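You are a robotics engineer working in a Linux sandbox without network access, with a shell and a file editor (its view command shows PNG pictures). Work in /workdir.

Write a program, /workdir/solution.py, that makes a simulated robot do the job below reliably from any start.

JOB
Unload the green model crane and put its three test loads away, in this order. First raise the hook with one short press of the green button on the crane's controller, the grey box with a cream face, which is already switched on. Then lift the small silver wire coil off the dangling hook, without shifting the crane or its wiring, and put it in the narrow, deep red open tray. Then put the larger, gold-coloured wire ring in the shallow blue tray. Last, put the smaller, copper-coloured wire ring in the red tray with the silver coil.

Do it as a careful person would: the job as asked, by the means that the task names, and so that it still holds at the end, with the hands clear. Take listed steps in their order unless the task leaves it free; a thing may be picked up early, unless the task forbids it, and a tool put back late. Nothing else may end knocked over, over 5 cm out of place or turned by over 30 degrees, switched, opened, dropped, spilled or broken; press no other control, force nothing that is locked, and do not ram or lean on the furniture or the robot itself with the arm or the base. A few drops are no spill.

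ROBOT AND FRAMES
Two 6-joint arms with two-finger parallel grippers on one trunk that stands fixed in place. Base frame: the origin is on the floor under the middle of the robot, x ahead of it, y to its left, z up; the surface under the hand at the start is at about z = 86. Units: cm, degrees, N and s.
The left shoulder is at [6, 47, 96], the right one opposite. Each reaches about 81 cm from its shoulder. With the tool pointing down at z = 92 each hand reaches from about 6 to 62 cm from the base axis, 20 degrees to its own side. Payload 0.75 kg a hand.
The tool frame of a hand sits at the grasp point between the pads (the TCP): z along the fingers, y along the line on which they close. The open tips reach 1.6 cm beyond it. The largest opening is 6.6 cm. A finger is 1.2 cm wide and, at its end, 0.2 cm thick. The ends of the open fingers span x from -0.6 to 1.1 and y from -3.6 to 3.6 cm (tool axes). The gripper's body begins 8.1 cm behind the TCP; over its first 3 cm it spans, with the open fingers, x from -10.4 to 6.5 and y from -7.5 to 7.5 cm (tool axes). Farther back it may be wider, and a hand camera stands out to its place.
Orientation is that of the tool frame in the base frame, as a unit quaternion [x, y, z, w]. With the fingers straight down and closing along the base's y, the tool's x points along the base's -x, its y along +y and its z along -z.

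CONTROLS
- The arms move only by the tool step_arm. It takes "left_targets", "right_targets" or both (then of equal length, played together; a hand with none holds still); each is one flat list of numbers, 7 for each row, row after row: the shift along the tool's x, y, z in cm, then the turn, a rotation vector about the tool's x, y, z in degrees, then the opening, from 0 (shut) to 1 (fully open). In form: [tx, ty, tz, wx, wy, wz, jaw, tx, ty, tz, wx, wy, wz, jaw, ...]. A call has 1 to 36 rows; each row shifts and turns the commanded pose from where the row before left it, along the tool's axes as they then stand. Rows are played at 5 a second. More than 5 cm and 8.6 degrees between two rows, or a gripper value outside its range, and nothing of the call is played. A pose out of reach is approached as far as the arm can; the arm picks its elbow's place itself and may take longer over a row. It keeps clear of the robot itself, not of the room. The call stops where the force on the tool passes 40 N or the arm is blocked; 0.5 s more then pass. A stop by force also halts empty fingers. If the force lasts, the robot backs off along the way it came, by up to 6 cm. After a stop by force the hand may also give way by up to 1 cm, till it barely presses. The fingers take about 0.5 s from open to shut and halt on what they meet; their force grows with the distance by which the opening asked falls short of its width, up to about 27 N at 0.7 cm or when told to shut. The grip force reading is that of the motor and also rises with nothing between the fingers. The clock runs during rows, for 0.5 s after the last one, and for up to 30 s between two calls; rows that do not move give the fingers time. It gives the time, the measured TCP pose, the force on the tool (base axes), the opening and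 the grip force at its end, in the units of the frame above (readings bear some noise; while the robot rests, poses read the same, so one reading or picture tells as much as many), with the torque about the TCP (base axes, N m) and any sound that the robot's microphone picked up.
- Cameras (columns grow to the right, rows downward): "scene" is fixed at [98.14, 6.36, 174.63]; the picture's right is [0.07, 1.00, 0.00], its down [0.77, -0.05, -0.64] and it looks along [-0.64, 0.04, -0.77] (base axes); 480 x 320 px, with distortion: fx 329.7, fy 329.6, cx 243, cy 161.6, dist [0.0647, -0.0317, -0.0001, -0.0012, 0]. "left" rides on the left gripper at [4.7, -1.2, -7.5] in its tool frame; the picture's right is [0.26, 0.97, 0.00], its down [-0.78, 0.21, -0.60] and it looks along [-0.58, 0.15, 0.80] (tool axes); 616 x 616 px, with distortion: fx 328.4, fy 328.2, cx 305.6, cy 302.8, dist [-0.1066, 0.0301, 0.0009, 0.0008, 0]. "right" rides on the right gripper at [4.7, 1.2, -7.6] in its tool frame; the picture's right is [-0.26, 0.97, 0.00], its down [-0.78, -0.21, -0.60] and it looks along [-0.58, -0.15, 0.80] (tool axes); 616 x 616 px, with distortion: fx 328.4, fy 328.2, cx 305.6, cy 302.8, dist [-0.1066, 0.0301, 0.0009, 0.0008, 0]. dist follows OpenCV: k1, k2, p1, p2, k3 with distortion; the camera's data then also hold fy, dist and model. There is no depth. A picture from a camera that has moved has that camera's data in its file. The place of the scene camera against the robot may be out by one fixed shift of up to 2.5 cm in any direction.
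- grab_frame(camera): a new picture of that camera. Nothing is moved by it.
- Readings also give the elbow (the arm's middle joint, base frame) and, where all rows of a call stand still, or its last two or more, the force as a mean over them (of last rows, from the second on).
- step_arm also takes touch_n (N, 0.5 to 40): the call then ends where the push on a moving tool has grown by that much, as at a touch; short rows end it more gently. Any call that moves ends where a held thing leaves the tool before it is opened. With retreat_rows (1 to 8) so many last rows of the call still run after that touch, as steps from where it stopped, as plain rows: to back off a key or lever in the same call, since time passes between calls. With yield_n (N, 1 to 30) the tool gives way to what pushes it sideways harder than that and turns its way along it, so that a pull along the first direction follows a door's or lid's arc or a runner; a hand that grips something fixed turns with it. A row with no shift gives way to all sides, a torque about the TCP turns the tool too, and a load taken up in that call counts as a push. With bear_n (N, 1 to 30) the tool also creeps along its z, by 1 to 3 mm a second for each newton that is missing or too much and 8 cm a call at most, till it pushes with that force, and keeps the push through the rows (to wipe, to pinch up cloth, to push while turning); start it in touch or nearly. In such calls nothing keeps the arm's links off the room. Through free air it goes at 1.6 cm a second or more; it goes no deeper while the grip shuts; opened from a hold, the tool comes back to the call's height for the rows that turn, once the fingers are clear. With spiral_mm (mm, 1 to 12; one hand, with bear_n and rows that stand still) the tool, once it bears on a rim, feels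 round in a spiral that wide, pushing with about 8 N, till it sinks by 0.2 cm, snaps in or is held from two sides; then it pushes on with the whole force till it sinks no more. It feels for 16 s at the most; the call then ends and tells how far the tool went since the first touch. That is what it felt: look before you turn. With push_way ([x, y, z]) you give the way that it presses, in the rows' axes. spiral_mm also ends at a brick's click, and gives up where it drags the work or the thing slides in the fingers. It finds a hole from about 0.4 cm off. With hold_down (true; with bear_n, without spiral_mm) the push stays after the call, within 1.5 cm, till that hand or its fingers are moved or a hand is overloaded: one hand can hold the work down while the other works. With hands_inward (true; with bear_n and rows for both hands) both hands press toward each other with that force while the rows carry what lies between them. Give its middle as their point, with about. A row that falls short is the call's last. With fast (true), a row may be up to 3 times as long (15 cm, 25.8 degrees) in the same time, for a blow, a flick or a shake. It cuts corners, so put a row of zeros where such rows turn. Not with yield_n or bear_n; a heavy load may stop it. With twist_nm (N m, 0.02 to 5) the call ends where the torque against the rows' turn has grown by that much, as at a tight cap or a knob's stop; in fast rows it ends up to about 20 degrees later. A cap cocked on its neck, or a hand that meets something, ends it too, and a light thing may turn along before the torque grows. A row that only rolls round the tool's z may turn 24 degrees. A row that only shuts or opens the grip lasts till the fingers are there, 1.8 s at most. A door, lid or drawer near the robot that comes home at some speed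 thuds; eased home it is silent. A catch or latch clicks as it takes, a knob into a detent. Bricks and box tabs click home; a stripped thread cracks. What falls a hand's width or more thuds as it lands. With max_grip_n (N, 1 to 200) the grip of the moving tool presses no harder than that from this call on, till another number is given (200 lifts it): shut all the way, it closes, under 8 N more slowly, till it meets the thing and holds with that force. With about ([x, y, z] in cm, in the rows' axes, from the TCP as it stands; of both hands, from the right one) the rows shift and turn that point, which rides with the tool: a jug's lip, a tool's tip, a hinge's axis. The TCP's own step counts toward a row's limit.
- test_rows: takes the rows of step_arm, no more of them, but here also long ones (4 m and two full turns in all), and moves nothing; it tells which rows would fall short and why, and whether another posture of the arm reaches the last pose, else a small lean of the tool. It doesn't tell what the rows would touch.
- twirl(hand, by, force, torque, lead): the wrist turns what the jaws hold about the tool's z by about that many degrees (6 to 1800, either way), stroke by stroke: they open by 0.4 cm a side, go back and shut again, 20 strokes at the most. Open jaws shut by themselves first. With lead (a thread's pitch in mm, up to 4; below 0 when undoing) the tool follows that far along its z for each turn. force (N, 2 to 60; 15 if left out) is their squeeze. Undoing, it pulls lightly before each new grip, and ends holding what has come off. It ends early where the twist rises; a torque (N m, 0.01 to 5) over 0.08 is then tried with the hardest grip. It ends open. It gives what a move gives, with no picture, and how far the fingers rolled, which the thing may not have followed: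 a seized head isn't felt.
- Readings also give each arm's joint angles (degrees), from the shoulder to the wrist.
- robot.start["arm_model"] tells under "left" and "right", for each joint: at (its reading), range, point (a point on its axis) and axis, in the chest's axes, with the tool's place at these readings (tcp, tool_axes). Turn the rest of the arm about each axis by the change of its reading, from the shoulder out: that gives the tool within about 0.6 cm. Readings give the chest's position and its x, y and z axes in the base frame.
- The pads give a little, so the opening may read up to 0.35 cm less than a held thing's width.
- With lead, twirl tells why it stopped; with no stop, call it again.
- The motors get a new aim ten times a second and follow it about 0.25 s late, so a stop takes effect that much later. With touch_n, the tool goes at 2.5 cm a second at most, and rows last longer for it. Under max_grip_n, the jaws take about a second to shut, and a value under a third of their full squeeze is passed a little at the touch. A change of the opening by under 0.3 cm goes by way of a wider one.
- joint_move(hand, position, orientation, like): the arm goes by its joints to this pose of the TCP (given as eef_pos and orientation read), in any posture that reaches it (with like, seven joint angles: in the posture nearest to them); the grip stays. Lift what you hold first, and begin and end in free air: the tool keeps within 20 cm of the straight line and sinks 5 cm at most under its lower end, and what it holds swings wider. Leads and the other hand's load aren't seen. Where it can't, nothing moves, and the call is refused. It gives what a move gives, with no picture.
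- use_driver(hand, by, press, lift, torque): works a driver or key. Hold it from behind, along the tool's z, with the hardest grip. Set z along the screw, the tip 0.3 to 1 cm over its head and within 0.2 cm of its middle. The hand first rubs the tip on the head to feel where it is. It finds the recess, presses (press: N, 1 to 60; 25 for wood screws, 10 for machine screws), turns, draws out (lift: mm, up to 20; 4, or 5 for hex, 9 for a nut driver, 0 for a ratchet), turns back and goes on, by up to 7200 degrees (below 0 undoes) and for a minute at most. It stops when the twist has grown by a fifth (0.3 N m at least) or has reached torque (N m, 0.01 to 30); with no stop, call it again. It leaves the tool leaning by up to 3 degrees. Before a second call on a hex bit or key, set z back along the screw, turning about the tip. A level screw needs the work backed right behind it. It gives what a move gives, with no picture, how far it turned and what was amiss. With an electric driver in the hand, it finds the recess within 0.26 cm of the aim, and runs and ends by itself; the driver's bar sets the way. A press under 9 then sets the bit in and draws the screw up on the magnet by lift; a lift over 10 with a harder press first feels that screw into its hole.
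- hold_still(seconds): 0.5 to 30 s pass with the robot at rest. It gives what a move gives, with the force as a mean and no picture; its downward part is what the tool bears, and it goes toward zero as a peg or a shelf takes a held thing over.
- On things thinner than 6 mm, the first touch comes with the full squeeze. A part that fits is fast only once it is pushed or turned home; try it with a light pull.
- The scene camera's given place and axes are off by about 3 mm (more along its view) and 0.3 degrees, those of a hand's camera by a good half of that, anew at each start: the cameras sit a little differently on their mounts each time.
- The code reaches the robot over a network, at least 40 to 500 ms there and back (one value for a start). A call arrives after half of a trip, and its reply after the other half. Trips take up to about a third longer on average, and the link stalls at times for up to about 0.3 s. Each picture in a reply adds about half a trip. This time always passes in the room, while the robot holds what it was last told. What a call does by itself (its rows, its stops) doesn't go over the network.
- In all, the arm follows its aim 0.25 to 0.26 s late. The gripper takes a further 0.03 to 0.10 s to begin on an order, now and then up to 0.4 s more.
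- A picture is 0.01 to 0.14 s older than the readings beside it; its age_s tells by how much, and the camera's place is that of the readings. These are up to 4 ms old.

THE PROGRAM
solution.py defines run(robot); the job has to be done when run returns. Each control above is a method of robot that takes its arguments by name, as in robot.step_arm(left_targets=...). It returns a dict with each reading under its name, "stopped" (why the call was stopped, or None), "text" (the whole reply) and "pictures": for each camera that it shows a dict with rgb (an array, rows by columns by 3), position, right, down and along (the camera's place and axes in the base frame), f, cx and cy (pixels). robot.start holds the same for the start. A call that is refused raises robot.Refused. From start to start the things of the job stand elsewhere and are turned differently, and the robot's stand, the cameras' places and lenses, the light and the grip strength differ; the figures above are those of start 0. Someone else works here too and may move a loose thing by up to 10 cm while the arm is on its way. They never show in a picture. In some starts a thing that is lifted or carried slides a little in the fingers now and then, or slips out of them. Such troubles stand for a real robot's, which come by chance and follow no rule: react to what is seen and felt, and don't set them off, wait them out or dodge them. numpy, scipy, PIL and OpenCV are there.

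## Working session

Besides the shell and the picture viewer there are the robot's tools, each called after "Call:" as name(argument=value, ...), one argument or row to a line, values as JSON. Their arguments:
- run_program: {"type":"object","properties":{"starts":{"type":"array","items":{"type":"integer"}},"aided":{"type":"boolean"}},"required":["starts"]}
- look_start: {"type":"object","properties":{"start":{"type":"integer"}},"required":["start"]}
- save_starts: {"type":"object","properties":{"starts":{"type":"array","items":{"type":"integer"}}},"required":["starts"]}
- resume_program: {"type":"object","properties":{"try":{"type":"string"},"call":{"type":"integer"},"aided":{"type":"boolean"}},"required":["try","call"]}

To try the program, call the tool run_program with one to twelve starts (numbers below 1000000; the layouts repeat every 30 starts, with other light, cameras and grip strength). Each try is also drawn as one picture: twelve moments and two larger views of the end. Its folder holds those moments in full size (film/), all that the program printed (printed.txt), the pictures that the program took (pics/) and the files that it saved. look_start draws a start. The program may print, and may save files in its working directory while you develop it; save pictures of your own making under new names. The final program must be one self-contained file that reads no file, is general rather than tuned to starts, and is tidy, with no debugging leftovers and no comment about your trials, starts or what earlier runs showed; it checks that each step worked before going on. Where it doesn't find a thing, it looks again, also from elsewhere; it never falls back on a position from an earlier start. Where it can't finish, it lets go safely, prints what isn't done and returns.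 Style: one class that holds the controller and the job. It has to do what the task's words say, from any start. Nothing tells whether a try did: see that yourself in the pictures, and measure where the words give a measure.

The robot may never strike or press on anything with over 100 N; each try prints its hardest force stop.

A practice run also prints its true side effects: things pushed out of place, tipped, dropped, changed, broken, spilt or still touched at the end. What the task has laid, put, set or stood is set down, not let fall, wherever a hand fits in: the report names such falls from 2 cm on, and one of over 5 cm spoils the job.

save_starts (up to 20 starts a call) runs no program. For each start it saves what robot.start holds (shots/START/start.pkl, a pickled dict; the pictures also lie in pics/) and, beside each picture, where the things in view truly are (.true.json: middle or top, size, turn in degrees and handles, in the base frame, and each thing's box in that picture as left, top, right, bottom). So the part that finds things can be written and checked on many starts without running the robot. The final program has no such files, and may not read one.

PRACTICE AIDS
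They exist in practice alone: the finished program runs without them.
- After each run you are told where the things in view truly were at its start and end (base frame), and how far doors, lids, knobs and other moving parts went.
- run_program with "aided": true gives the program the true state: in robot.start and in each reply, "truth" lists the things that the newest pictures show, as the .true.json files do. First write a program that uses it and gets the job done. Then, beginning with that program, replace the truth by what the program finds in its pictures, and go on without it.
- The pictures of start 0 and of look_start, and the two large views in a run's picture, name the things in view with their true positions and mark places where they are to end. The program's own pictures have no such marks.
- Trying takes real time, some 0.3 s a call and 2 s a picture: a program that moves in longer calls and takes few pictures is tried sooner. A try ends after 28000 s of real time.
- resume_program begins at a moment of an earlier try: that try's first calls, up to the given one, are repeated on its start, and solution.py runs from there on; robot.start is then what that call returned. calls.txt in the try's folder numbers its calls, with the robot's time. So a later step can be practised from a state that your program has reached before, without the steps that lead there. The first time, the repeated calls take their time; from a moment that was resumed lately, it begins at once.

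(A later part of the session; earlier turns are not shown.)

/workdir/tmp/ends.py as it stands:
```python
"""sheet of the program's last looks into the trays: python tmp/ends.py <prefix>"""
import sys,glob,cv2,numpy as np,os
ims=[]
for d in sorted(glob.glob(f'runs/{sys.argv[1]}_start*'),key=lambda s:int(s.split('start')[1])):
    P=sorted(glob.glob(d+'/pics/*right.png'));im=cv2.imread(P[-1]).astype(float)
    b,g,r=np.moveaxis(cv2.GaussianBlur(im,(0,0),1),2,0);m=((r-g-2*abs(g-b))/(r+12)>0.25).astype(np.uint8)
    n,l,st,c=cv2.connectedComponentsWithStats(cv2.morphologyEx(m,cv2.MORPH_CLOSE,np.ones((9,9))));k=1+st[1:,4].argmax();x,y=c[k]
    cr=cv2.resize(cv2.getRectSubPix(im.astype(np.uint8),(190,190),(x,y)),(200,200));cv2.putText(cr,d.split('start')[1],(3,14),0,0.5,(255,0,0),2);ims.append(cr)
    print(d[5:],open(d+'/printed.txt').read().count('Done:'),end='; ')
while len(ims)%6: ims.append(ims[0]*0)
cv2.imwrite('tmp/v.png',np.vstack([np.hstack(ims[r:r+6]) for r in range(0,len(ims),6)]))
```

View /workdir/tmp/v.png

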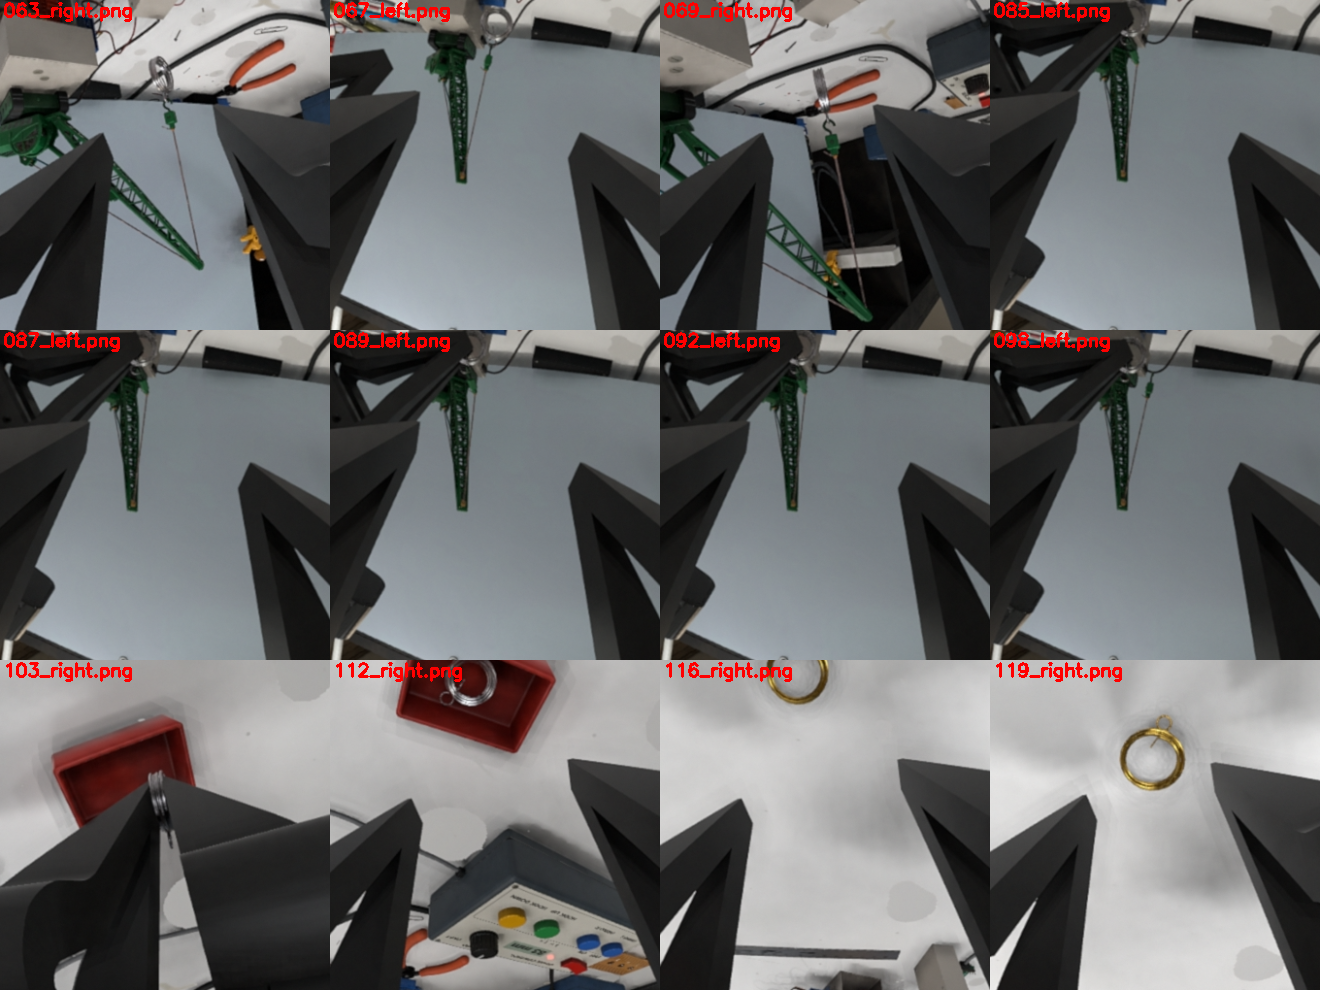

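Call:
run_program(
  starts=[219,220,221,222,223,224,225,226,227,228],
)

```text
start 219: the program ran to its end; ended at 249 s after 117 calls; force stops 0; side effects: none; picture: runs/039_start219/film.png
truly, at the start (base frame, cm): hook up button middle [54.2, 15.0, 90.3], slid to -0.0 (shut 0.0, open 0.3); solder coil middle [62.3, -5.5, 91.7], turned -118.0 degrees; small red tray middle [50.0, -5.6, 87.0], turned -136.0 degrees; brass wire coil middle [42.7, -22.0, 86.2], turned -90.0 degrees; blue load tray middle [31.2, -0.3, 86.4], turned -87.0 degrees; copper wire coil middle [47.7, -12.0, 86.2], turned -90.0 degrees; hoist line middle [62.3, -5.5, 96.3], slid to 0.0 (shut -4.4, open 6.9); hook down button middle [54.2, 12.0, 90.3], slid to -0.0 (shut 0.0, open 0.3); crane hook middle [62.3, -5.5, 93.7], turned to -0.0 degrees (shut -100.0, open 100.0); connector box middle [60.2, -5.9, 88.0], turned -85.0 degrees; swing right button middle [54.2, 19.4, 90.3], slid to -0.0 (shut 0.0, open 0.3); speed dial middle [57.7, 12.5, 90.7], turned to -0.0 degrees (shut -60.0, open 60.0); control cable middle [56.7, 2.3, 86.3]; swing left button middle [54.2, 22.4, 90.3], slid to -0.0 (shut 0.0, open 0.3); steel rule middle [62.3, -16.7, 86.0], turned -77.0 degrees; crane controller middle [55.8, 17.2, 88.0], turned -90.0 degrees
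truly, at the end (base frame, cm): hook up button middle [54.2, 15.0, 90.3], slid to -0.0 (shut 0.0, open 0.3); solder coil middle [50.0, -5.7, 86.6], turned -103.0 degrees; small red tray middle [50.1, -5.5, 87.0], turned -137.0 degrees; brass wire coil middle [31.2, -0.1, 86.6], turned -122.0 degrees; blue load tray middle [31.2, -0.3, 86.4], turned -87.0 degrees; crane controller cord middle [51.7, 50.1, 87.0]; blue shop towel middle [37.3, 61.3, 86.1]; swing left button middle [54.2, 22.4, 90.3], slid to -0.0 (shut 0.0, open 0.3); swing right button middle [54.2, 19.4, 90.3], slid to -0.0 (shut 0.0, open 0.3); crane power switch middle [57.9, 22.1, 90.3], turned to 12.0 degrees (shut -12.0, open 12.0); steel rule middle [62.3, -16.7, 86.0], turned -77.0 degrees; hoist line middle [62.4, -5.5, 98.0], slid to -1.64 (shut -4.4, open 6.9); crane controller middle [55.8, 17.2, 88.0], turned -90.0 degrees; crane hook middle [62.4, -5.5, 95.4], turned to 3.1 degrees (shut -100.0, open 100.0); connector box middle [60.2, -5.9, 88.0], turned -85.0 degrees; hook down button middle [54.2, 12.0, 90.3], slid to -0.0 (shut 0.0, open 0.3)
truly, parts that move: hook up button slides from 0 (shut) to 3 (open) mm: -0 at the start, -0 to -0 on the way, -0 at the end; hoist line slides from -44 (shut) to 69 (open) mm: 0 at the start, -16.4 to 0 on the way, -16.4 at the end; hook down button slides from 0 (shut) to 3 (open) mm: -0 at the start, -0 to -0 on the way, -0 at the end; crane hook turns from -100 (shut) to 100 (open) degrees: -0 at the start, -2.9 to 3.1 on the way, 3.1 at the end; swing right button slides from 0 (shut) to 3 (open) mm: -0 at the start, -0 to -0 on the way, -0 at the end; speed dial turns from -60 (shut) to 60 (open) degrees: -0 at the start, -0 to -0 on the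 way, -0 at the end; swing left button slides from 0 (shut) to 3 (open) mm: -0 at the start, -0 to -0 on the way, -0 at the end; crane power switch turns from -12 (shut) to 12 (open) degrees: 12 at the start, 12 to 12 on the way, 12 at the end
Done: raise the hook
Done: put the silver load in the red tray
Done: put the gold load in the blue tray
Done: put the copper load in the red tray

start 220: the program ran to its end; ended at 284 s after 137 calls; force stops 1, the hardest at 40 N; side effects: none; picture: runs/039_start220/film.png
truly, at the start (base frame, cm): hook up button middle [54.2, 10.0, 90.3], slid to -0.0 (shut 0.0, open 0.3); solder coil middle [62.3, -10.5, 91.7], turned -118.0 degrees; small red tray middle [35.7, 5.0, 87.0], turned -120.0 degrees; brass wire coil middle [42.7, -27.0, 86.2], turned -90.0 degrees; blue load tray middle [31.4, -9.3, 86.4], turned -20.0 degrees; copper wire coil middle [47.7, -17.0, 86.2], turned -90.0 degrees; blue shop towel middle [37.3, 56.3, 86.1]; crane controller plug middle [55.3, 64.0, 90.3], turned -90.0 degrees; crane controller cord middle [51.7, 45.1, 87.0]; hoist line middle [62.3, -10.5, 96.3], slid to 0.0 (shut -4.4, open 6.9); crane hook middle [62.3, -10.5, 93.7], turned to -0.0 degrees (shut -100.0, open 100.0); connector box middle [60.2, -10.9, 88.0], turned -85.0 degrees; control cable middle [56.7, -2.7, 86.3]; crane boom middle [67.0, -15.4, 95.2], turned to -0.0 degrees (shut 0.0, open 360.0); steel rule middle [62.3, -21.7, 86.0], turned -77.0 degrees; soldering iron rest middle [67.1, 49.0, 88.3], turned -90.0 degrees
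truly, at the end (base frame, cm): hook up button middle [54.2, 10.0, 90.3], slid to -0.0 (shut 0.0, open 0.3); solder coil middle [35.8, 5.2, 86.6], turned -95.0 degrees; small red tray middle [35.7, 5.2, 87.0], turned -122.0 degrees; brass wire coil middle [31.2, -9.3, 86.6], turned -70.0 degrees; blue load tray middle [31.4, -9.3, 86.4], turned -20.0 degrees; blue shop towel middle [37.3, 56.3, 86.1]; crane controller cord middle [51.7, 45.1, 87.0]; swing left button middle [54.2, 17.4, 90.3], slid to -0.0 (shut 0.0, open 0.3); hoist line middle [62.4, -10.5, 97.9], slid to -1.62 (shut -4.4, open 6.9); crane hook middle [62.4, -10.5, 95.3], turned to 5.2 degrees (shut -100.0, open 100.0); connector box middle [60.2, -10.9, 88.0], turned -85.0 degrees; steel rule middle [62.3, -21.7, 86.0], turned -77.0 degrees; swing right button middle [54.2, 14.4, 90.3], slid to -0.0 (shut 0.0, open 0.3); practice circuit board middle [61.8, 32.0, 86.5], turned -90.0 degrees; crane power switch middle [57.9, 17.1, 90.3], turned to 12.0 degrees (shut -12.0, open 12.0); control cable middle [56.7, -2.7, 86.3]
truly, parts that move: hook up button slides from 0 (shut) to 3 (open) mm: -0 at the start, -0 to 2.2 on the way, -0 at the end; hoist line slides from -44 (shut) to 69 (open) mm: 0 at the start, -16.2 to 0 on the way, -16.2 at the end; crane hook turns from -100 (shut) to 100 (open) degrees: -0 at the start, -0 to 5.2 on the way, 5.2 at the end; crane boom turns from 0 (shut) to 360 (open) degrees: -0 at the start, -0 to -0 on the way, 0 at the end; swing left button slides from 0 (shut) to 3 (open) mm: -0 at the start, -0 to -0 on the way, -0 at the end; swing right button slides from 0 (shut) to 3 (open) mm: -0 at the start, -0 to -0 on the way, -0 at the end; crane power switch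 turns from -12 (shut) to 12 (open) degrees: 12 at the start, 12 to 12 on the way, 12 at the end; hook down button slides from 0 (shut) to 3 (open) mm: -0 at the start, -0 to -0 on the way, -0 at the end
The press was cut short: stopped in row 3 (left hand): the force on the tool passed its limit at 40 N (the readings are from after the stop); the commanded pose is now the measured one
Done: raise the hook
Done: put the silver load in the red tray
Done: put the gold load in the blue tray
Looking again: stopped in row 16 (right hand): the held thing left the tool; the commanded pose is now the measured one
Done: put the copper load in the red tray

start 221: the program ran to its end; ended at 249 s after 116 calls; force stops 0; side effects: none; picture: runs/039_start221/film.png
truly, at the start (base frame, cm): hook up button middle [54.2, 15.0, 90.3], slid to -0.0 (shut 0.0, open 0.3); solder coil middle [62.3, -5.5, 91.7], turned -118.0 degrees; small red tray middle [47.0, 2.0, 87.0], turned -86.0 degrees; brass wire coil middle [42.7, -22.0, 86.2], turned -90.0 degrees; blue load tray middle [38.9, -16.8, 86.4], turned 152.0 degrees; copper wire coil middle [47.7, -12.0, 86.2], turned -90.0 degrees; blue shop towel middle [37.3, 61.3, 86.1]; crane controller plug middle [55.3, 69.0, 90.3], turned -90.0 degrees; crane controller cord middle [51.7, 50.1, 87.0]; hoist line middle [62.3, -5.5, 96.3], slid to 0.0 (shut -4.4, open 6.9); crane hook middle [62.3, -5.5, 93.7], turned to -0.0 degrees (shut -100.0, open 100.0); connector box middle [60.2, -5.9, 88.0], turned -85.0 degrees; steel rule middle [62.3, -16.7, 86.0], turned -77.0 degrees; control cable middle [56.7, 2.3, 86.3]; crane boom middle [67.0, -10.4, 95.2], turned to -0.0 degrees (shut 0.0, open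 360.0); soldering iron rest middle [67.1, 54.0, 88.3], turned -90.0 degrees
truly, at the end (base frame, cm): hook up button middle [54.2, 15.0, 90.3], slid to -0.0 (shut 0.0, open 0.3); solder coil middle [46.7, 2.0, 86.6], turned -129.0 degrees; small red tray middle [47.0, 2.0, 87.0], turned -86.0 degrees; brass wire coil middle [39.0, -17.0, 86.6], turned 8.0 degrees; blue load tray middle [38.9, -16.8, 86.4], turned 152.0 degrees; copper wire coil middle [47.4, 2.1, 86.9], turned -46.0 degrees; crane controller cord middle [51.7, 50.1, 87.0]; blue shop towel middle [37.3, 61.3, 86.1]; swing left button middle [54.2, 22.4, 90.3], slid to -0.0 (shut 0.0, open 0.3); swing right button middle [54.2, 19.4, 90.3], slid to -0.0 (shut 0.0, open 0.3); crane power switch middle [57.9, 22.1, 90.3], turned to 12.0 degrees (shut -12.0, open 12.0); practice circuit board middle [61.8, 37.0, 86.5], turned -90.0 degrees; steel rule middle [62.3, -16.7, 86.0], turned -77.0 degrees; crane controller middle [55.8, 17.2, 88.0], turned -90.0 degrees; hoist line middle [62.3, -5.4, 98.0], slid to -1.65 (shut -4.4, open 6.9); crane hook middle [62.3, -5.4, 95.4], turned to 6.8 degrees (shut -100.0, open 100.0)
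truly, parts that move: hook up button slides from 0 (shut) to 3 (open) mm: -0 at the start, -0 to -0 on the way, -0 at the end; hoist line slides from -44 (shut) to 69 (open) mm: 0 at the start, -16.5 to 0 on the way, -16.5 at the end; crane hook turns from -100 (shut) to 100 (open) degrees: -0 at the start, -0.8 to 6.8 on the way, 6.8 at the end; crane boom turns from 0 (shut) to 360 (open) degrees: -0 at the start, -0 to -0 on the way, 0 at the end; swing left button slides from 0 (shut) to 3 (open) mm: -0 at the start, -0 to -0 on the way, -0 at the end; swing right button slides from 0 (shut) to 3 (open) mm: -0 at the start, -0 to -0 on the way, -0 at the end; crane power switch turns from -12 (shut) to 12 (open) degrees: 12 at the start, 12 to 12 on the way, 12 at the end; hook down button slides from 0 (shut) to 3 (open) mm: -0 at the start, -0 to -0 on the way, -0 at the end
Done: raise the hook
Done: put the silver load in the red tray
Done: put the gold load in the blue tray
Done: put the copper load in the red tray

start 222: the program ran to its end; ended at 286 s after 120 calls; force stops 0; side effects: none; picture: runs/039_start222/film.png
truly, at the start (base frame, cm): hook up button middle [49.2, 15.0, 90.3], slid to -0.0 (shut 0.0, open 0.3); solder coil middle [57.3, -5.5, 91.7], turned -118.0 degrees; small red tray middle [30.5, 10.0, 87.0], turned 86.0 degrees; brass wire coil middle [37.7, -22.0, 86.2], turned -90.0 degrees; blue load tray middle [30.0, 1.8, 86.4], turned -130.0 degrees; copper wire coil middle [42.7, -12.0, 86.2], turned -90.0 degrees; blue shop towel middle [32.3, 61.3, 86.1]; crane controller plug middle [50.3, 69.0, 90.3], turned -90.0 degrees; crane controller cord middle [46.7, 50.1, 87.0]; hoist line middle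 [57.3, -5.5, 96.3], slid to 0.0 (shut -4.4, open 6.9); crane hook middle [57.3, -5.5, 93.7], turned to -0.0 degrees (shut -100.0, open 100.0); connector box middle [55.2, -5.9, 88.0], turned -85.0 degrees; control cable middle [51.7, 2.3, 86.3]; hook down button middle [49.2, 12.0, 90.3], slid to -0.0 (shut 0.0, open 0.3); crane boom middle [62.0, -10.4, 95.2], turned to -0.0 degrees (shut 0.0, open 360.0); driver board middle [57.2, -3.1, 87.0], turned -90.0 degrees
truly, at the end (base frame, cm): hook up button middle [49.2, 15.0, 90.3], slid to -0.0 (shut 0.0, open 0.3); solder coil middle [30.7, 9.9, 86.6], turned -125.0 degrees; small red tray middle [30.6, 10.2, 87.0], turned 84.0 degrees; blue load tray middle [30.0, 1.8, 86.4], turned -130.0 degrees; crane controller cord middle [46.7, 50.1, 87.0]; swing left button middle [49.2, 22.4, 90.3], slid to -0.0 (shut 0.0, open 0.3); swing right button middle [49.2, 19.4, 90.3], slid to -0.0 (shut 0.0, open 0.3); crane power switch middle [52.9, 22.1, 90.3], turned to 12.0 degrees (shut -12.0, open 12.0); steel rule middle [57.3, -16.7, 86.0], turned -77.0 degrees; practice circuit board middle [56.8, 37.0, 86.5], turned -90.0 degrees; hoist line middle [57.4, -5.5, 98.0], slid to -1.65 (shut -4.4, open 6.9); crane hook middle [57.3, -5.5, 95.4], turned to 2.9 degrees (shut -100.0, open 100.0); crane controller middle [50.8, 17.2, 88.0], turned -90.0 degrees; connector box middle [55.2, -5.9, 88.0], turned -85.0 degrees; crane boom middle [62.0, -10.4, 95.2], turned to 0.0 degrees (shut 0.0, open 360.0); hook down button middle [49.2, 12.0, 90.3], slid to -0.0 (shut 0.0, open 0.3)
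truly, parts that move: hook up button slides from 0 (shut) to 3 (open) mm: -0 at the start, -0 to -0 on the way, -0 at the end; hoist line slides from -44 (shut) to 69 (open) mm: 0 at the start, -16.5 to 0 on the way, -16.5 at the end; crane hook turns from -100 (shut) to 100 (open) degrees: -0 at the start, -0.1 to 2.9 on the way, 2.9 at the end; hook down button slides from 0 (shut) to 3 (open) mm: -0 at the start, -0 to -0 on the way, -0 at the end; crane boom turns from 0 (shut) to 360 (open) degrees: -0 at the start, -0 to -0 on the way, 0 at the end; swing left button slides from 0 (shut) to 3 (open) mm: -0 at the start, -0 to -0 on the way, -0 at the end; swing right button slides from 0 (shut) to 3 (open) mm: -0 at the start, -0 to -0 on the way, -0 at the end; crane power switch turns from -12 (shut) to 12 (open) degrees: 12 at the start, 12 to 12 on the way, 12 at the end
Done: raise the hook
Done: put the silver load in the red tray
Done: put the gold load in the blue tray
Done: put the copper load in the red tray

start 223: the program ran to its end; ended at 275 s after 117 calls; force stops 0; side effects: none; picture: runs/039_start223/film.png
truly, at the start (base frame, cm): hook up button middle [54.2, 10.0, 90.3], slid to -0.0 (shut 0.0, open 0.3); solder coil middle [62.3, -10.5, 91.7], turned -118.0 degrees; small red tray middle [53.1, -10.5, 87.0], turned 90.0 degrees; brass wire coil middle [42.7, -27.0, 86.2], turned -90.0 degrees; blue load tray middle [37.7, -21.7, 86.4], turned -63.0 degrees; copper wire coil middle [47.7, -17.0, 86.2], turned -90.0 degrees; blue shop towel middle [37.3, 56.3, 86.1]; crane controller plug middle [55.3, 64.0, 90.3], turned -90.0 degrees; crane controller cord middle [51.7, 45.1, 87.0]; steel rule middle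 [62.3, -21.7, 86.0], turned -77.0 degrees; cell tester middle [56.5, -54.5, 87.1], turned -90.0 degrees; big flat screwdriver middle [68.0, -34.8, 87.5], turned 63.0 degrees; soldering iron rest middle [67.1, 49.0, 88.3], turned -90.0 degrees; crane boom middle [67.0, -15.4, 95.2], turned to -0.0 degrees (shut 0.0, open 360.0); soldering iron middle [67.7, 49.0, 89.7], turned 180.0 degrees; connector box middle [60.2, -10.9, 88.0], turned -85.0 degrees
truly, at the end (base frame, cm): hook up button middle [54.2, 10.0, 90.3], slid to -0.0 (shut 0.0, open 0.3); solder coil middle [52.8, -10.6, 86.6], turned -125.0 degrees; small red tray middle [53.1, -10.5, 87.0], turned 90.0 degrees; brass wire coil middle [37.7, -21.9, 86.6], turned -16.0 degrees; blue load tray middle [37.7, -21.7, 86.4], turned -63.0 degrees; copper wire coil middle [53.4, -10.6, 86.9], turned -45.0 degrees; blue shop towel middle [37.3, 56.3, 86.1]; crane controller cord middle [51.7, 45.1, 87.0]; swing left button middle [54.2, 17.4, 90.3], slid to -0.0 (shut 0.0, open 0.3); hoist line middle [62.4, -10.5, 98.0], slid to -1.65 (shut -4.4, open 6.9); crane hook middle [62.3, -10.5, 95.4], turned to 2.1 degrees (shut -100.0, open 100.0); connector box middle [60.2, -10.9, 88.0], turned -85.0 degrees; steel rule middle [62.3, -21.7, 86.0], turned -77.0 degrees; swing right button middle [54.2, 14.4, 90.3], slid to -0.0 (shut 0.0, open 0.3); practice circuit board middle [61.8, 32.0, 86.5], turned -90.0 degrees; crane power switch middle [57.9, 17.1, 90.3], turned to 12.0 degrees (shut -12.0, open 12.0)
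truly, parts that move: hook up button slides from 0 (shut) to 3 (open) mm: -0 at the start, -0 to -0 on the way, -0 at the end; crane boom turns from 0 (shut) to 360 (open) degrees: -0 at the start, -0 to -0 on the way, -0 at the end; swing left button slides from 0 (shut) to 3 (open) mm: -0 at the start, -0 to -0 on the way, -0 at the end; swing right button slides from 0 (shut) to 3 (open) mm: -0 at the start, -0 to -0 on the way, -0 at the end; crane power switch turns from -12 (shut) to 12 (open) degrees: 12 at the start, 12 to 12 on the way, 12 at the end; hoist line slides from -44 (shut) to 69 (open) mm: 0 at the start, -16.5 to 0 on the way, -16.5 at the end; crane hook turns from -100 (shut) to 100 (open) degrees: -0 at the start, -0.3 to 2.1 on the way, 2.1 at the end; hook down button slides from 0 (shut) to 3 (open) mm: -0 at the start, -0 to -0 on the way, -0 at the end
Done: raise the hook
Done: put the silver load in the red tray
Done: put the gold load in the blue tray
Done: put the copper load in the red tray

start 224: the program ran to its end; ended at 277 s after 137 calls; force stops 0; side effects: none; picture: runs/039_start224/film.png
truly, at the start (base frame, cm): hook up button middle [54.2, 10.0, 90.3], slid to -0.0 (shut 0.0, open 0.3); solder coil middle [62.3, -10.5, 91.7], turned -118.0 degrees; small red tray middle [48.5, -3.2, 87.0], turned 84.0 degrees; brass wire coil middle [42.7, -27.0, 86.2], turned -90.0 degrees; blue load tray middle [35.6, -12.3, 86.4], turned -24.0 degrees; copper wire coil middle [47.7, -17.0, 86.2], turned -90.0 degrees; blue shop towel middle [37.3, 56.3, 86.1]; crane controller plug middle [55.3, 64.0, 90.3], turned -90.0 degrees; crane controller cord middle [51.7, 45.1, 87.0]; hoist line middle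 [62.3, -10.5, 96.3], slid to 0.0 (shut -4.4, open 6.9); crane hook middle [62.3, -10.5, 93.7], turned to -0.0 degrees (shut -100.0, open 100.0); connector box middle [60.2, -10.9, 88.0], turned -85.0 degrees; steel rule middle [62.3, -21.7, 86.0], turned -77.0 degrees; crane boom middle [67.0, -15.4, 95.2], turned to -0.0 degrees (shut 0.0, open 360.0); model crane middle [66.4, -17.0, 89.8], turned -90.0 degrees; soldering iron rest middle [67.1, 49.0, 88.3], turned -90.0 degrees
truly, at the end (base frame, cm): hook up button middle [54.2, 10.0, 90.3], slid to -0.0 (shut 0.0, open 0.3); solder coil middle [48.3, -3.3, 86.6], turned -133.0 degrees; small red tray middle [48.5, -3.2, 87.0], turned 84.0 degrees; brass wire coil middle [35.8, -12.2, 86.6], turned -75.0 degrees; blue load tray middle [35.5, -12.2, 86.4], turned -24.0 degrees; copper wire coil middle [48.9, -3.1, 86.9], turned -42.0 degrees; blue shop towel middle [37.3, 56.3, 86.1]; crane controller cord middle [51.7, 45.1, 87.0]; swing left button middle [54.2, 17.4, 90.3], slid to -0.0 (shut 0.0, open 0.3); hoist line middle [62.3, -10.5, 97.8], slid to -1.53 (shut -4.4, open 6.9); crane hook middle [62.3, -10.4, 95.3], turned to 4.1 degrees (shut -100.0, open 100.0); connector box middle [60.2, -10.9, 88.0], turned -85.0 degrees; steel rule middle [62.3, -21.7, 86.0], turned -77.0 degrees; swing right button middle [54.2, 14.4, 90.3], slid to -0.0 (shut 0.0, open 0.3); practice circuit board middle [61.8, 32.0, 86.5], turned -90.0 degrees; crane power switch middle [57.9, 17.1, 90.3], turned to 12.0 degrees (shut -12.0, open 12.0)
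truly, parts that move: hook up button slides from 0 (shut) to 3 (open) mm: -0 at the start, -0 to -0 on the way, -0 at the end; hoist line slides from -44 (shut) to 69 (open) mm: 0 at the start, -15.3 to 0 on the way, -15.3 at the end; crane hook turns from -100 (shut) to 100 (open) degrees: -0 at the start, -1.5 to 4.1 on the way, 4.1 at the end; crane boom turns from 0 (shut) to 360 (open) degrees: -0 at the start, -0 to -0 on the way, 0 at the end; swing left button slides from 0 (shut) to 3 (open) mm: -0 at the start, -0 to -0 on the way, -0 at the end; swing right button slides from 0 (shut) to 3 (open) mm: -0 at the start, -0 to -0 on the way, -0 at the end; crane power switch turns from -12 (shut) to 12 (open) degrees: 12 at the start, 12 to 12 on the way, 12 at the end; hook down button slides from 0 (shut) to 3 (open) mm: -0 at the start, -0 to -0 on the way, -0 at the end
Done: raise the hook
Done: put the silver load in the red tray
Looking again: stopped in row 5 (right hand): the held thing left the tool; the commanded pose is now the measured one
Done: put the gold load in the blue tray
Done: put the copper load in the red tray

start 225: the program ran to its end; ended at 251 s after 113 calls; force stops 0; side effects: none; picture: runs/039_start225/film.png
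truly, at the start (base frame, cm): hook up button middle [54.2, 10.0, 90.3], slid to -0.0 (shut 0.0, open 0.3); solder coil middle [62.3, -10.5, 91.7], turned -118.0 degrees; small red tray middle [48.5, -8.4, 87.0], turned 12.0 degrees; brass wire coil middle [42.7, -27.0, 86.2], turned -90.0 degrees; blue load tray middle [41.2, -15.4, 86.4], turned -159.0 degrees; copper wire coil middle [47.7, -17.0, 86.2], turned -90.0 degrees; blue shop towel middle [37.3, 56.3, 86.1]; crane controller plug middle [55.3, 64.0, 90.3], turned -90.0 degrees; crane controller cord middle [51.7, 45.1, 87.0]; hoist line middle [62.3, -10.5, 96.3], slid to 0.0 (shut -4.4, open 6.9); crane hook middle [62.3, -10.5, 93.7], turned to -0.0 degrees (shut -100.0, open 100.0); connector box middle [60.2, -10.9, 88.0], turned -85.0 degrees; steel rule middle [62.3, -21.7, 86.0], turned -77.0 degrees; crane boom middle [67.0, -15.4, 95.2], turned to -0.0 degrees (shut 0.0, open 360.0); control cable middle [56.7, -2.7, 86.3]; model crane middle [66.4, -17.0, 89.8], turned -90.0 degrees
truly, at the end (base frame, cm): hook up button middle [54.2, 10.0, 90.3], slid to -0.0 (shut 0.0, open 0.3); solder coil middle [48.5, -8.5, 86.6], turned -126.0 degrees; small red tray middle [48.5, -8.4, 87.0], turned 12.0 degrees; blue load tray middle [41.2, -15.4, 86.4], turned -159.0 degrees; blue shop towel middle [37.3, 56.3, 86.1]; crane controller cord middle [51.7, 45.1, 87.0]; swing left button middle [54.2, 17.4, 90.3], slid to -0.0 (shut 0.0, open 0.3); hoist line middle [62.4, -10.5, 98.0], slid to -1.64 (shut -4.4, open 6.9); crane hook middle [62.4, -10.5, 95.4], turned to 4.6 degrees (shut -100.0, open 100.0); connector box middle [60.2, -10.9, 88.0], turned -85.0 degrees; steel rule middle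 [62.3, -21.7, 86.0], turned -77.0 degrees; swing right button middle [54.2, 14.4, 90.3], slid to -0.0 (shut 0.0, open 0.3); practice circuit board middle [61.8, 32.0, 86.5], turned -90.0 degrees; crane power switch middle [57.9, 17.1, 90.3], turned to 12.0 degrees (shut -12.0, open 12.0); control cable middle [56.7, -2.7, 86.3]; crane boom middle [67.0, -15.4, 95.2], turned to 0.0 degrees (shut 0.0, open 360.0)
truly, parts that move: hook up button slides from 0 (shut) to 3 (open) mm: -0 at the start, -0 to -0 on the way, -0 at the end; hoist line slides from -44 (shut) to 69 (open) mm: 0 at the start, -16.4 to 0 on the way, -16.4 at the end; crane hook turns from -100 (shut) to 100 (open) degrees: -0 at the start, -0.4 to 4.6 on the way, 4.6 at the end; crane boom turns from 0 (shut) to 360 (open) degrees: -0 at the start, -0 to -0 on the way, 0 at the end; swing left button slides from 0 (shut) to 3 (open) mm: -0 at the start, -0 to -0 on the way, -0 at the end; swing right button slides from 0 (shut) to 3 (open) mm: -0 at the start, -0 to -0 on the way, -0 at the end; crane power switch turns from -12 (shut) to 12 (open) degrees: 12 at the start, 12 to 12 on the way, 12 at the end; hook down button slides from 0 (shut) to 3 (open) mm: -0 at the start, -0 to -0 on the way, -0 at the end
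Done: raise the hook
Done: put the silver load in the red tray
Done: put the gold load in the blue tray
Done: put the copper load in the red tray

start 226: the program ran to its end; ended at 295 s after 124 calls; force stops 0; side effects: none; picture: runs/039_start226/film.png
truly, at the start (base frame, cm): hook up button middle [49.2, 20.0, 90.3], slid to -0.0 (shut 0.0, open 0.3); solder coil middle [57.3, -0.5, 91.7], turned -118.0 degrees; small red tray middle [41.2, 0.8, 87.0], turned 129.0 degrees; brass wire coil middle [37.7, -17.0, 86.2], turned -90.0 degrees; blue load tray middle [30.2, 3.2, 86.4], turned -31.0 degrees; copper wire coil middle [42.7, -7.0, 86.2], turned -90.0 degrees; blue shop towel middle [32.3, 66.3, 86.1]; crane controller plug middle [50.3, 74.0, 90.3], turned -90.0 degrees; crane controller cord middle [46.7, 55.1, 87.0]; hoist line middle [57.3, -0.5, 96.3], slid to 0.0 (shut -4.4, open 6.9); crane hook middle [57.3, -0.5, 93.7], turned to -0.0 degrees (shut -100.0, open 100.0); connector box middle [55.2, -0.9, 88.0], turned -85.0 degrees; steel rule middle [57.3, -11.7, 86.0], turned -77.0 degrees; control cable middle [51.7, 7.3, 86.3]; crane boom middle [62.0, -5.4, 95.2], turned to -0.0 degrees (shut 0.0, open 360.0); driver board middle [57.2, 1.9, 87.0], turned -90.0 degrees
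truly, at the end (base frame, cm): hook up button middle [49.2, 20.0, 90.3], slid to -0.0 (shut 0.0, open 0.3); solder coil middle [41.0, 0.4, 86.6], turned -87.0 degrees; small red tray middle [41.2, 0.8, 87.0], turned 129.0 degrees; brass wire coil middle [30.0, 3.2, 86.6], turned -67.0 degrees; blue load tray middle [30.2, 3.2, 86.4], turned -31.0 degrees; copper wire coil middle [41.5, 0.8, 86.9], turned -9.0 degrees; swing left button middle [49.2, 27.4, 90.3], slid to -0.0 (shut 0.0, open 0.3); swing right button middle [49.2, 24.4, 90.3], slid to -0.0 (shut 0.0, open 0.3); crane power switch middle [52.9, 27.1, 90.3], turned to 12.0 degrees (shut -12.0, open 12.0); crane controller cord middle [46.7, 55.1, 87.0]; crane controller middle [50.8, 22.2, 88.0], turned -90.0 degrees; hook down button middle [49.2, 17.0, 90.3], slid to -0.0 (shut 0.0, open 0.3); practice circuit board middle [56.8, 42.0, 86.5], turned -90.0 degrees; speed dial middle [52.7, 17.5, 90.7], turned to -0.0 degrees (shut -60.0, open 60.0); cell tester middle [51.5, -44.5, 87.1], turned -90.0 degrees; blue shop towel middle [32.3, 66.3, 86.1]
truly, parts that move: hook up button slides from 0 (shut) to 3 (open) mm: -0 at the start, -0 to -0 on the way, -0 at the end; hoist line slides from -44 (shut) to 69 (open) mm: 0 at the start, -16.2 to 0 on the way, -16.2 at the end; crane hook turns from -100 (shut) to 100 (open) degrees: -0 at the start, -0.2 to 4.9 on the way, 4.9 at the end; crane boom turns from 0 (shut) to 360 (open) degrees: -0 at the start, -0 to -0 on the way, 0 at the end; swing left button slides from 0 (shut) to 3 (open) mm: -0 at the start, -0 to -0 on the way, -0 at the end; swing right button slides from 0 (shut) to 3 (open) mm: -0 at the start, -0 to -0 on the way, -0 at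 the end; crane power switch turns from -12 (shut) to 12 (open) degrees: 12 at the start, 12 to 12 on the way, 12 at the end; hook down button slides from 0 (shut) to 3 (open) mm: -0 at the start, -0 to -0 on the way, -0 at the end
Done: raise the hook
Done: put the silver load in the red tray
Done: put the gold load in the blue tray
Done: put the copper load in the red tray

start 227: the program ran to its end; ended at 263 s after 114 calls; force stops 0; side effects: none; picture: runs/039_start227/film.png
truly, at the start (base frame, cm): hook up button middle [54.2, 15.0, 90.3], slid to -0.0 (shut 0.0, open 0.3); solder coil middle [62.3, -5.5, 91.7], turned -118.0 degrees; small red tray middle [49.5, 1.6, 87.0], turned 175.0 degrees; brass wire coil middle [42.7, -22.0, 86.2], turned -90.0 degrees; blue load tray middle [49.5, -19.0, 86.4], turned 130.0 degrees; copper wire coil middle [47.7, -12.0, 86.2], turned -90.0 degrees; blue shop towel middle [37.3, 61.3, 86.1]; crane controller plug middle [55.3, 69.0, 90.3], turned -90.0 degrees; crane controller cord middle [51.7, 50.1, 87.0]; hoist line middle [62.3, -5.5, 96.3], slid to 0.0 (shut -4.4, open 6.9); crane hook middle [62.3, -5.5, 93.7], turned to -0.0 degrees (shut -100.0, open 100.0); connector box middle [60.2, -5.9, 88.0], turned -85.0 degrees; steel rule middle [62.3, -16.7, 86.0], turned -77.0 degrees; control cable middle [56.7, 2.3, 86.3]; crane boom middle [67.0, -10.4, 95.2], turned to -0.0 degrees (shut 0.0, open 360.0); soldering iron rest middle [67.1, 54.0, 88.3], turned -90.0 degrees
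truly, at the end (base frame, cm): hook up button middle [54.2, 15.0, 90.3], slid to -0.0 (shut 0.0, open 0.3); solder coil middle [49.4, 1.7, 86.6], turned -76.0 degrees; small red tray middle [49.5, 1.6, 87.0], turned 175.0 degrees; brass wire coil middle [49.2, -19.0, 86.6], turned -91.0 degrees; blue load tray middle [49.5, -19.0, 86.4], turned 130.0 degrees; crane controller cord middle [51.7, 50.1, 87.0]; swing left button middle [54.2, 22.4, 90.3], slid to -0.0 (shut 0.0, open 0.3); swing right button middle [54.2, 19.4, 90.3], slid to -0.0 (shut 0.0, open 0.3); crane power switch middle [57.9, 22.1, 90.3], turned to 12.0 degrees (shut -12.0, open 12.0); steel rule middle [62.3, -16.7, 86.0], turned -77.0 degrees; practice circuit board middle [61.8, 37.0, 86.5], turned -90.0 degrees; hoist line middle [62.4, -5.4, 97.9], slid to -1.61 (shut -4.4, open 6.9); crane controller middle [55.8, 17.2, 88.0], turned -90.0 degrees; crane hook middle [62.3, -5.4, 95.3], turned to 1.8 degrees (shut -100.0, open 100.0); connector box middle [60.2, -5.9, 88.0], turned -85.0 degrees; hook down button middle [54.2, 12.0, 90.3], slid to -0.0 (shut 0.0, open 0.3)
truly, parts that move: hook up button slides from 0 (shut) to 3 (open) mm: -0 at the start, -0 to -0 on the way, -0 at the end; hoist line slides from -44 (shut) to 69 (open) mm: 0 at the start, -16.1 to 0 on the way, -16.1 at the end; crane hook turns from -100 (shut) to 100 (open) degrees: -0 at the start, -0.2 to 1.8 on the way, 1.8 at the end; crane boom turns from 0 (shut) to 360 (open) degrees: -0 at the start, -0 to -0 on the way, 0 at the end; swing left button slides from 0 (shut) to 3 (open) mm: -0 at the start, -0 to -0 on the way, -0 at the end; swing right button slides from 0 (shut) to 3 (open) mm: -0 at the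 start, -0 to -0 on the way, -0 at the end; crane power switch turns from -12 (shut) to 12 (open) degrees: 12 at the start, 12 to 12 on the way, 12 at the end; hook down button slides from 0 (shut) to 3 (open) mm: -0 at the start, -0 to -0 on the way, -0 at the end
Done: raise the hook
Done: put the silver load in the red tray
Done: put the gold load in the blue tray
Done: put the copper load in the red tray

start 228: the program ran to its end; ended at 247 s after 113 calls; force stops 0; side effects: none; picture: runs/039_start228/film.png
truly, at the start (base frame, cm): hook up button middle [49.2, 10.0, 90.3], slid to -0.0 (shut 0.0, open 0.3); solder coil middle [57.3, -10.5, 91.7], turned -118.0 degrees; small red tray middle [45.4, -12.5, 87.0], turned 39.0 degrees; brass wire coil middle [37.7, -27.0, 86.2], turned -90.0 degrees; blue load tray middle [37.0, -18.5, 86.4], turned -15.0 degrees; copper wire coil middle [42.7, -17.0, 86.2], turned -90.0 degrees; crane controller plug middle [50.3, 64.0, 90.3], turned -90.0 degrees; blue shop towel middle [32.3, 56.3, 86.1]; crane controller cord middle [46.7, 45.1, 87.0]; soldering iron rest middle [62.1, 49.0, 88.3], turned -90.0 degrees; soldering iron middle [62.7, 49.0, 89.7], turned 180.0 degrees; solder reel middle [68.0, 61.0, 87.4], turned -90.0 degrees; steel rule middle [57.3, -21.7, 86.0], turned -77.0 degrees; crane boom middle [62.0, -15.4, 95.2], turned to -0.0 degrees (shut 0.0, open 360.0); connector box middle [55.2, -10.9, 88.0], turned -85.0 degrees; model crane middle [61.4, -17.0, 89.8], turned -90.0 degrees
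truly, at the end (base frame, cm): hook up button middle [49.2, 10.0, 90.3], slid to -0.0 (shut 0.0, open 0.3); solder coil middle [45.3, -12.1, 86.6], turned 161.0 degrees; small red tray middle [45.3, -12.5, 87.0], turned 39.0 degrees; brass wire coil middle [36.6, -18.6, 86.6], turned -73.0 degrees; blue load tray middle [37.0, -18.5, 86.4], turned -15.0 degrees; copper wire coil middle [45.2, -12.1, 86.9], turned -87.0 degrees; crane controller cord middle [46.7, 45.1, 87.0]; blue shop towel middle [32.3, 56.3, 86.1]; hoist line middle [57.3, -10.5, 97.8], slid to -1.47 (shut -4.4, open 6.9); crane hook middle [57.4, -10.5, 95.2], turned to 1.0 degrees (shut -100.0, open 100.0); connector box middle [55.2, -10.9, 88.0], turned -85.0 degrees; steel rule middle [57.3, -21.7, 86.0], turned -77.0 degrees; swing left button middle [49.2, 17.4, 90.3], slid to -0.0 (shut 0.0, open 0.3); crane boom middle [62.0, -15.4, 95.2], turned to -0.0 degrees (shut 0.0, open 360.0); practice circuit board middle [56.8, 32.0, 86.5], turned -90.0 degrees; control cable middle [51.7, -2.7, 86.3]
truly, parts that move: hook up button slides from 0 (shut) to 3 (open) mm: -0 at the start, -0 to -0 on the way, -0 at the end; crane boom turns from 0 (shut) to 360 (open) degrees: -0 at the start, -0 to -0 on the way, -0 at the end; swing left button slides from 0 (shut) to 3 (open) mm: -0 at the start, -0 to -0 on the way, -0 at the end; swing right button slides from 0 (shut) to 3 (open) mm: -0 at the start, -0 to -0 on the way, -0 at the end; crane power switch turns from -12 (shut) to 12 (open) degrees: 12 at the start, 12 to 12 on the way, 12 at the end; hoist line turns from -80 (shut) to 80 (open) degrees: -0 at the start, -0.3 to 0.2 on the way, 0.2 at the end; hoist line slides from -15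 (shut) to 24 (open) mm: 0 at the start, -4.9 to 0 on the way, -4.9 at the end; hoist line slides from -44 (shut) to 69 (open) mm: 0 at the start, -14.7 to 0 on the way, -14.7 at the end
Done: raise the hook
Done: put the silver load in the red tray
Done: put the gold load in the blue tray
Done: put the copper load in the red tray
```

```bash
cd /workdir; cp solution.py tmp/final_v4.py; python tmp/ends.py 039; echo; python tmp/maps2.py 039 all
```

```text
039_start219 4; 039_start220 4; 039_start221 4; 039_start222 4; 039_start223 4; 039_start224 4; 039_start225 4; 039_start226 4; 039_start227 4; 039_start228 4; 
10
039_start219 m 76 e6 0.3 10 [-0.21  0.04  0.12] 14 [-0.21  0.05  0.13] k [-0.12  0.1  -0.29] 17 [-0.21  0.08  0.1 ] k2 [-0.17  0.14 -0.3 ]
039_start220 m 80 e6 0.93 10 [-0.43  0.54  0.07] 14 [-0.51  0.51  0.11] k [-0.26  0.67 -0.35] 17 [-0.4   0.47  0.08] k2 [-0.23  0.64 -0.35]
039_start221 m 69 e6 0.44 10 [-0.48  0.13  0.14] 14 [-0.32  0.26  0.14] k [-0.17  0.34 -0.31] 17 [-0.26  0.26  0.14] k2 [-0.12  0.34 -0.31]
039_start222 m 62 e6 0.15 10 [0.13 0.24 0.11] 14 [0.06 0.21 0.11] k [ 0.17  0.29 -0.38] 17 [0.06 0.19 0.1 ] k2 [ 0.1   0.33 -0.33]
039_start223 m 63 e6 0.47 10 [-0.06  0.2   0.14] 14 [-0.03  0.22  0.03] k [ 0.09  0.31 -0.37] 17 [-0.05  0.17  0.19] k2 [ 0.08  0.32 -0.31]
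039_start224 m 75 e6 0.51 10 [-0.23  0.25  0.16] 14 [-0.16  0.32  0.16] k [ 0.07  0.41 -0.32] 17 [0.06 0.28 0.13] k2 [ 0.18  0.29 -0.31]
039_start225 m 70 e6 0.81 10 [-0.18  0.03  0.17] 14 [-0.06  0.17  0.2 ] k [-0.02  0.24 -0.25] 17 [-0.05  0.21  0.23] k2 [-0.03  0.28 -0.28]
039_start226 m 72 e6 0.1 10 [-0.17 -0.19  0.1 ] 14 [-0.13 -0.15  0.12] k [ 0.04  0.01 -0.3 ] 17 [-0.07 -0.15  0.15] k2 [ 0.1  -0.03 -0.29]
039_start227 m 68 e6 0.53 10 [-0.09  0.15  0.12] 14 [-0.07  0.2   0.11] k [-0.01  0.18 -0.35] 17 [0.02 0.15 0.04] k2 [-0.04  0.2  -0.33]
039_start228 m 82 e6 1.4 10 [ 0.4  -0.52  0.16] 14 [ 0.4  -0.59  0.17] k [ 0.19 -0.6  -0.29] 17 [ 0.4  -0.56  0.22] k2 [ 0.18 -0.63 -0.29]
10 nan 0 mean [-0.13  0.09  0.13] sd [0.24 0.27 0.03] max z 0.06
14 nan 0 mean [-0.1   0.12  0.13] sd [0.23 0.29 0.04] max z 0.1
17 nan 0 mean [-0.05  0.11  0.14] sd [0.21 0.27 0.06] max z 0.1
k nan 0 mean [-0.    0.19 -0.32] sd [0.14 0.32 0.04] max z 0.07
k2 nan 0 mean [ 0.    0.19 -0.31] sd [0.14 0.32 0.02] max z 0.04
button-block sd [0.12 0.07 0.05] max [0.23 0.17 0.52]
```

View /workdir/tmp/v.png

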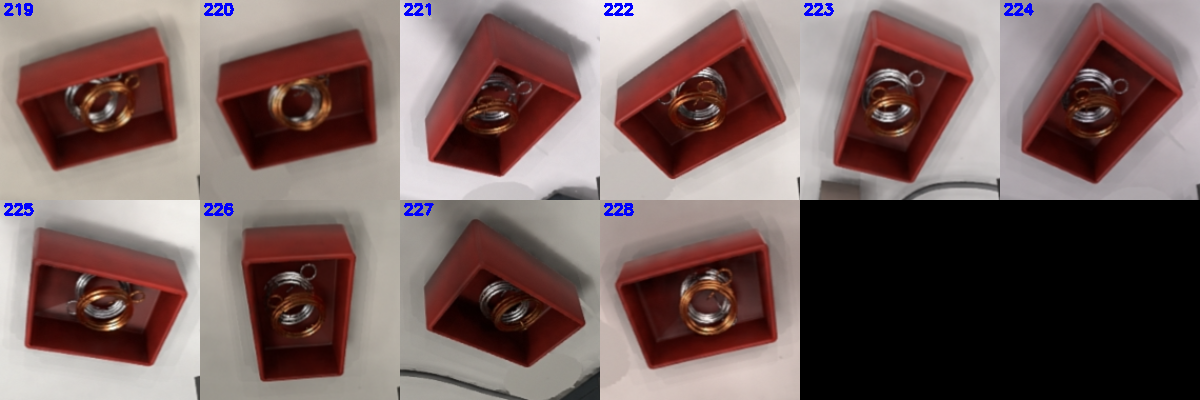

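```bash
cd /workdir && cmp solution.py tmp/final_v4.py && wc -l solution.py && python -c "import ast;ast.parse(open('solution.py').read());print('ok')"
```

```text
1468 solution.py
ok
```

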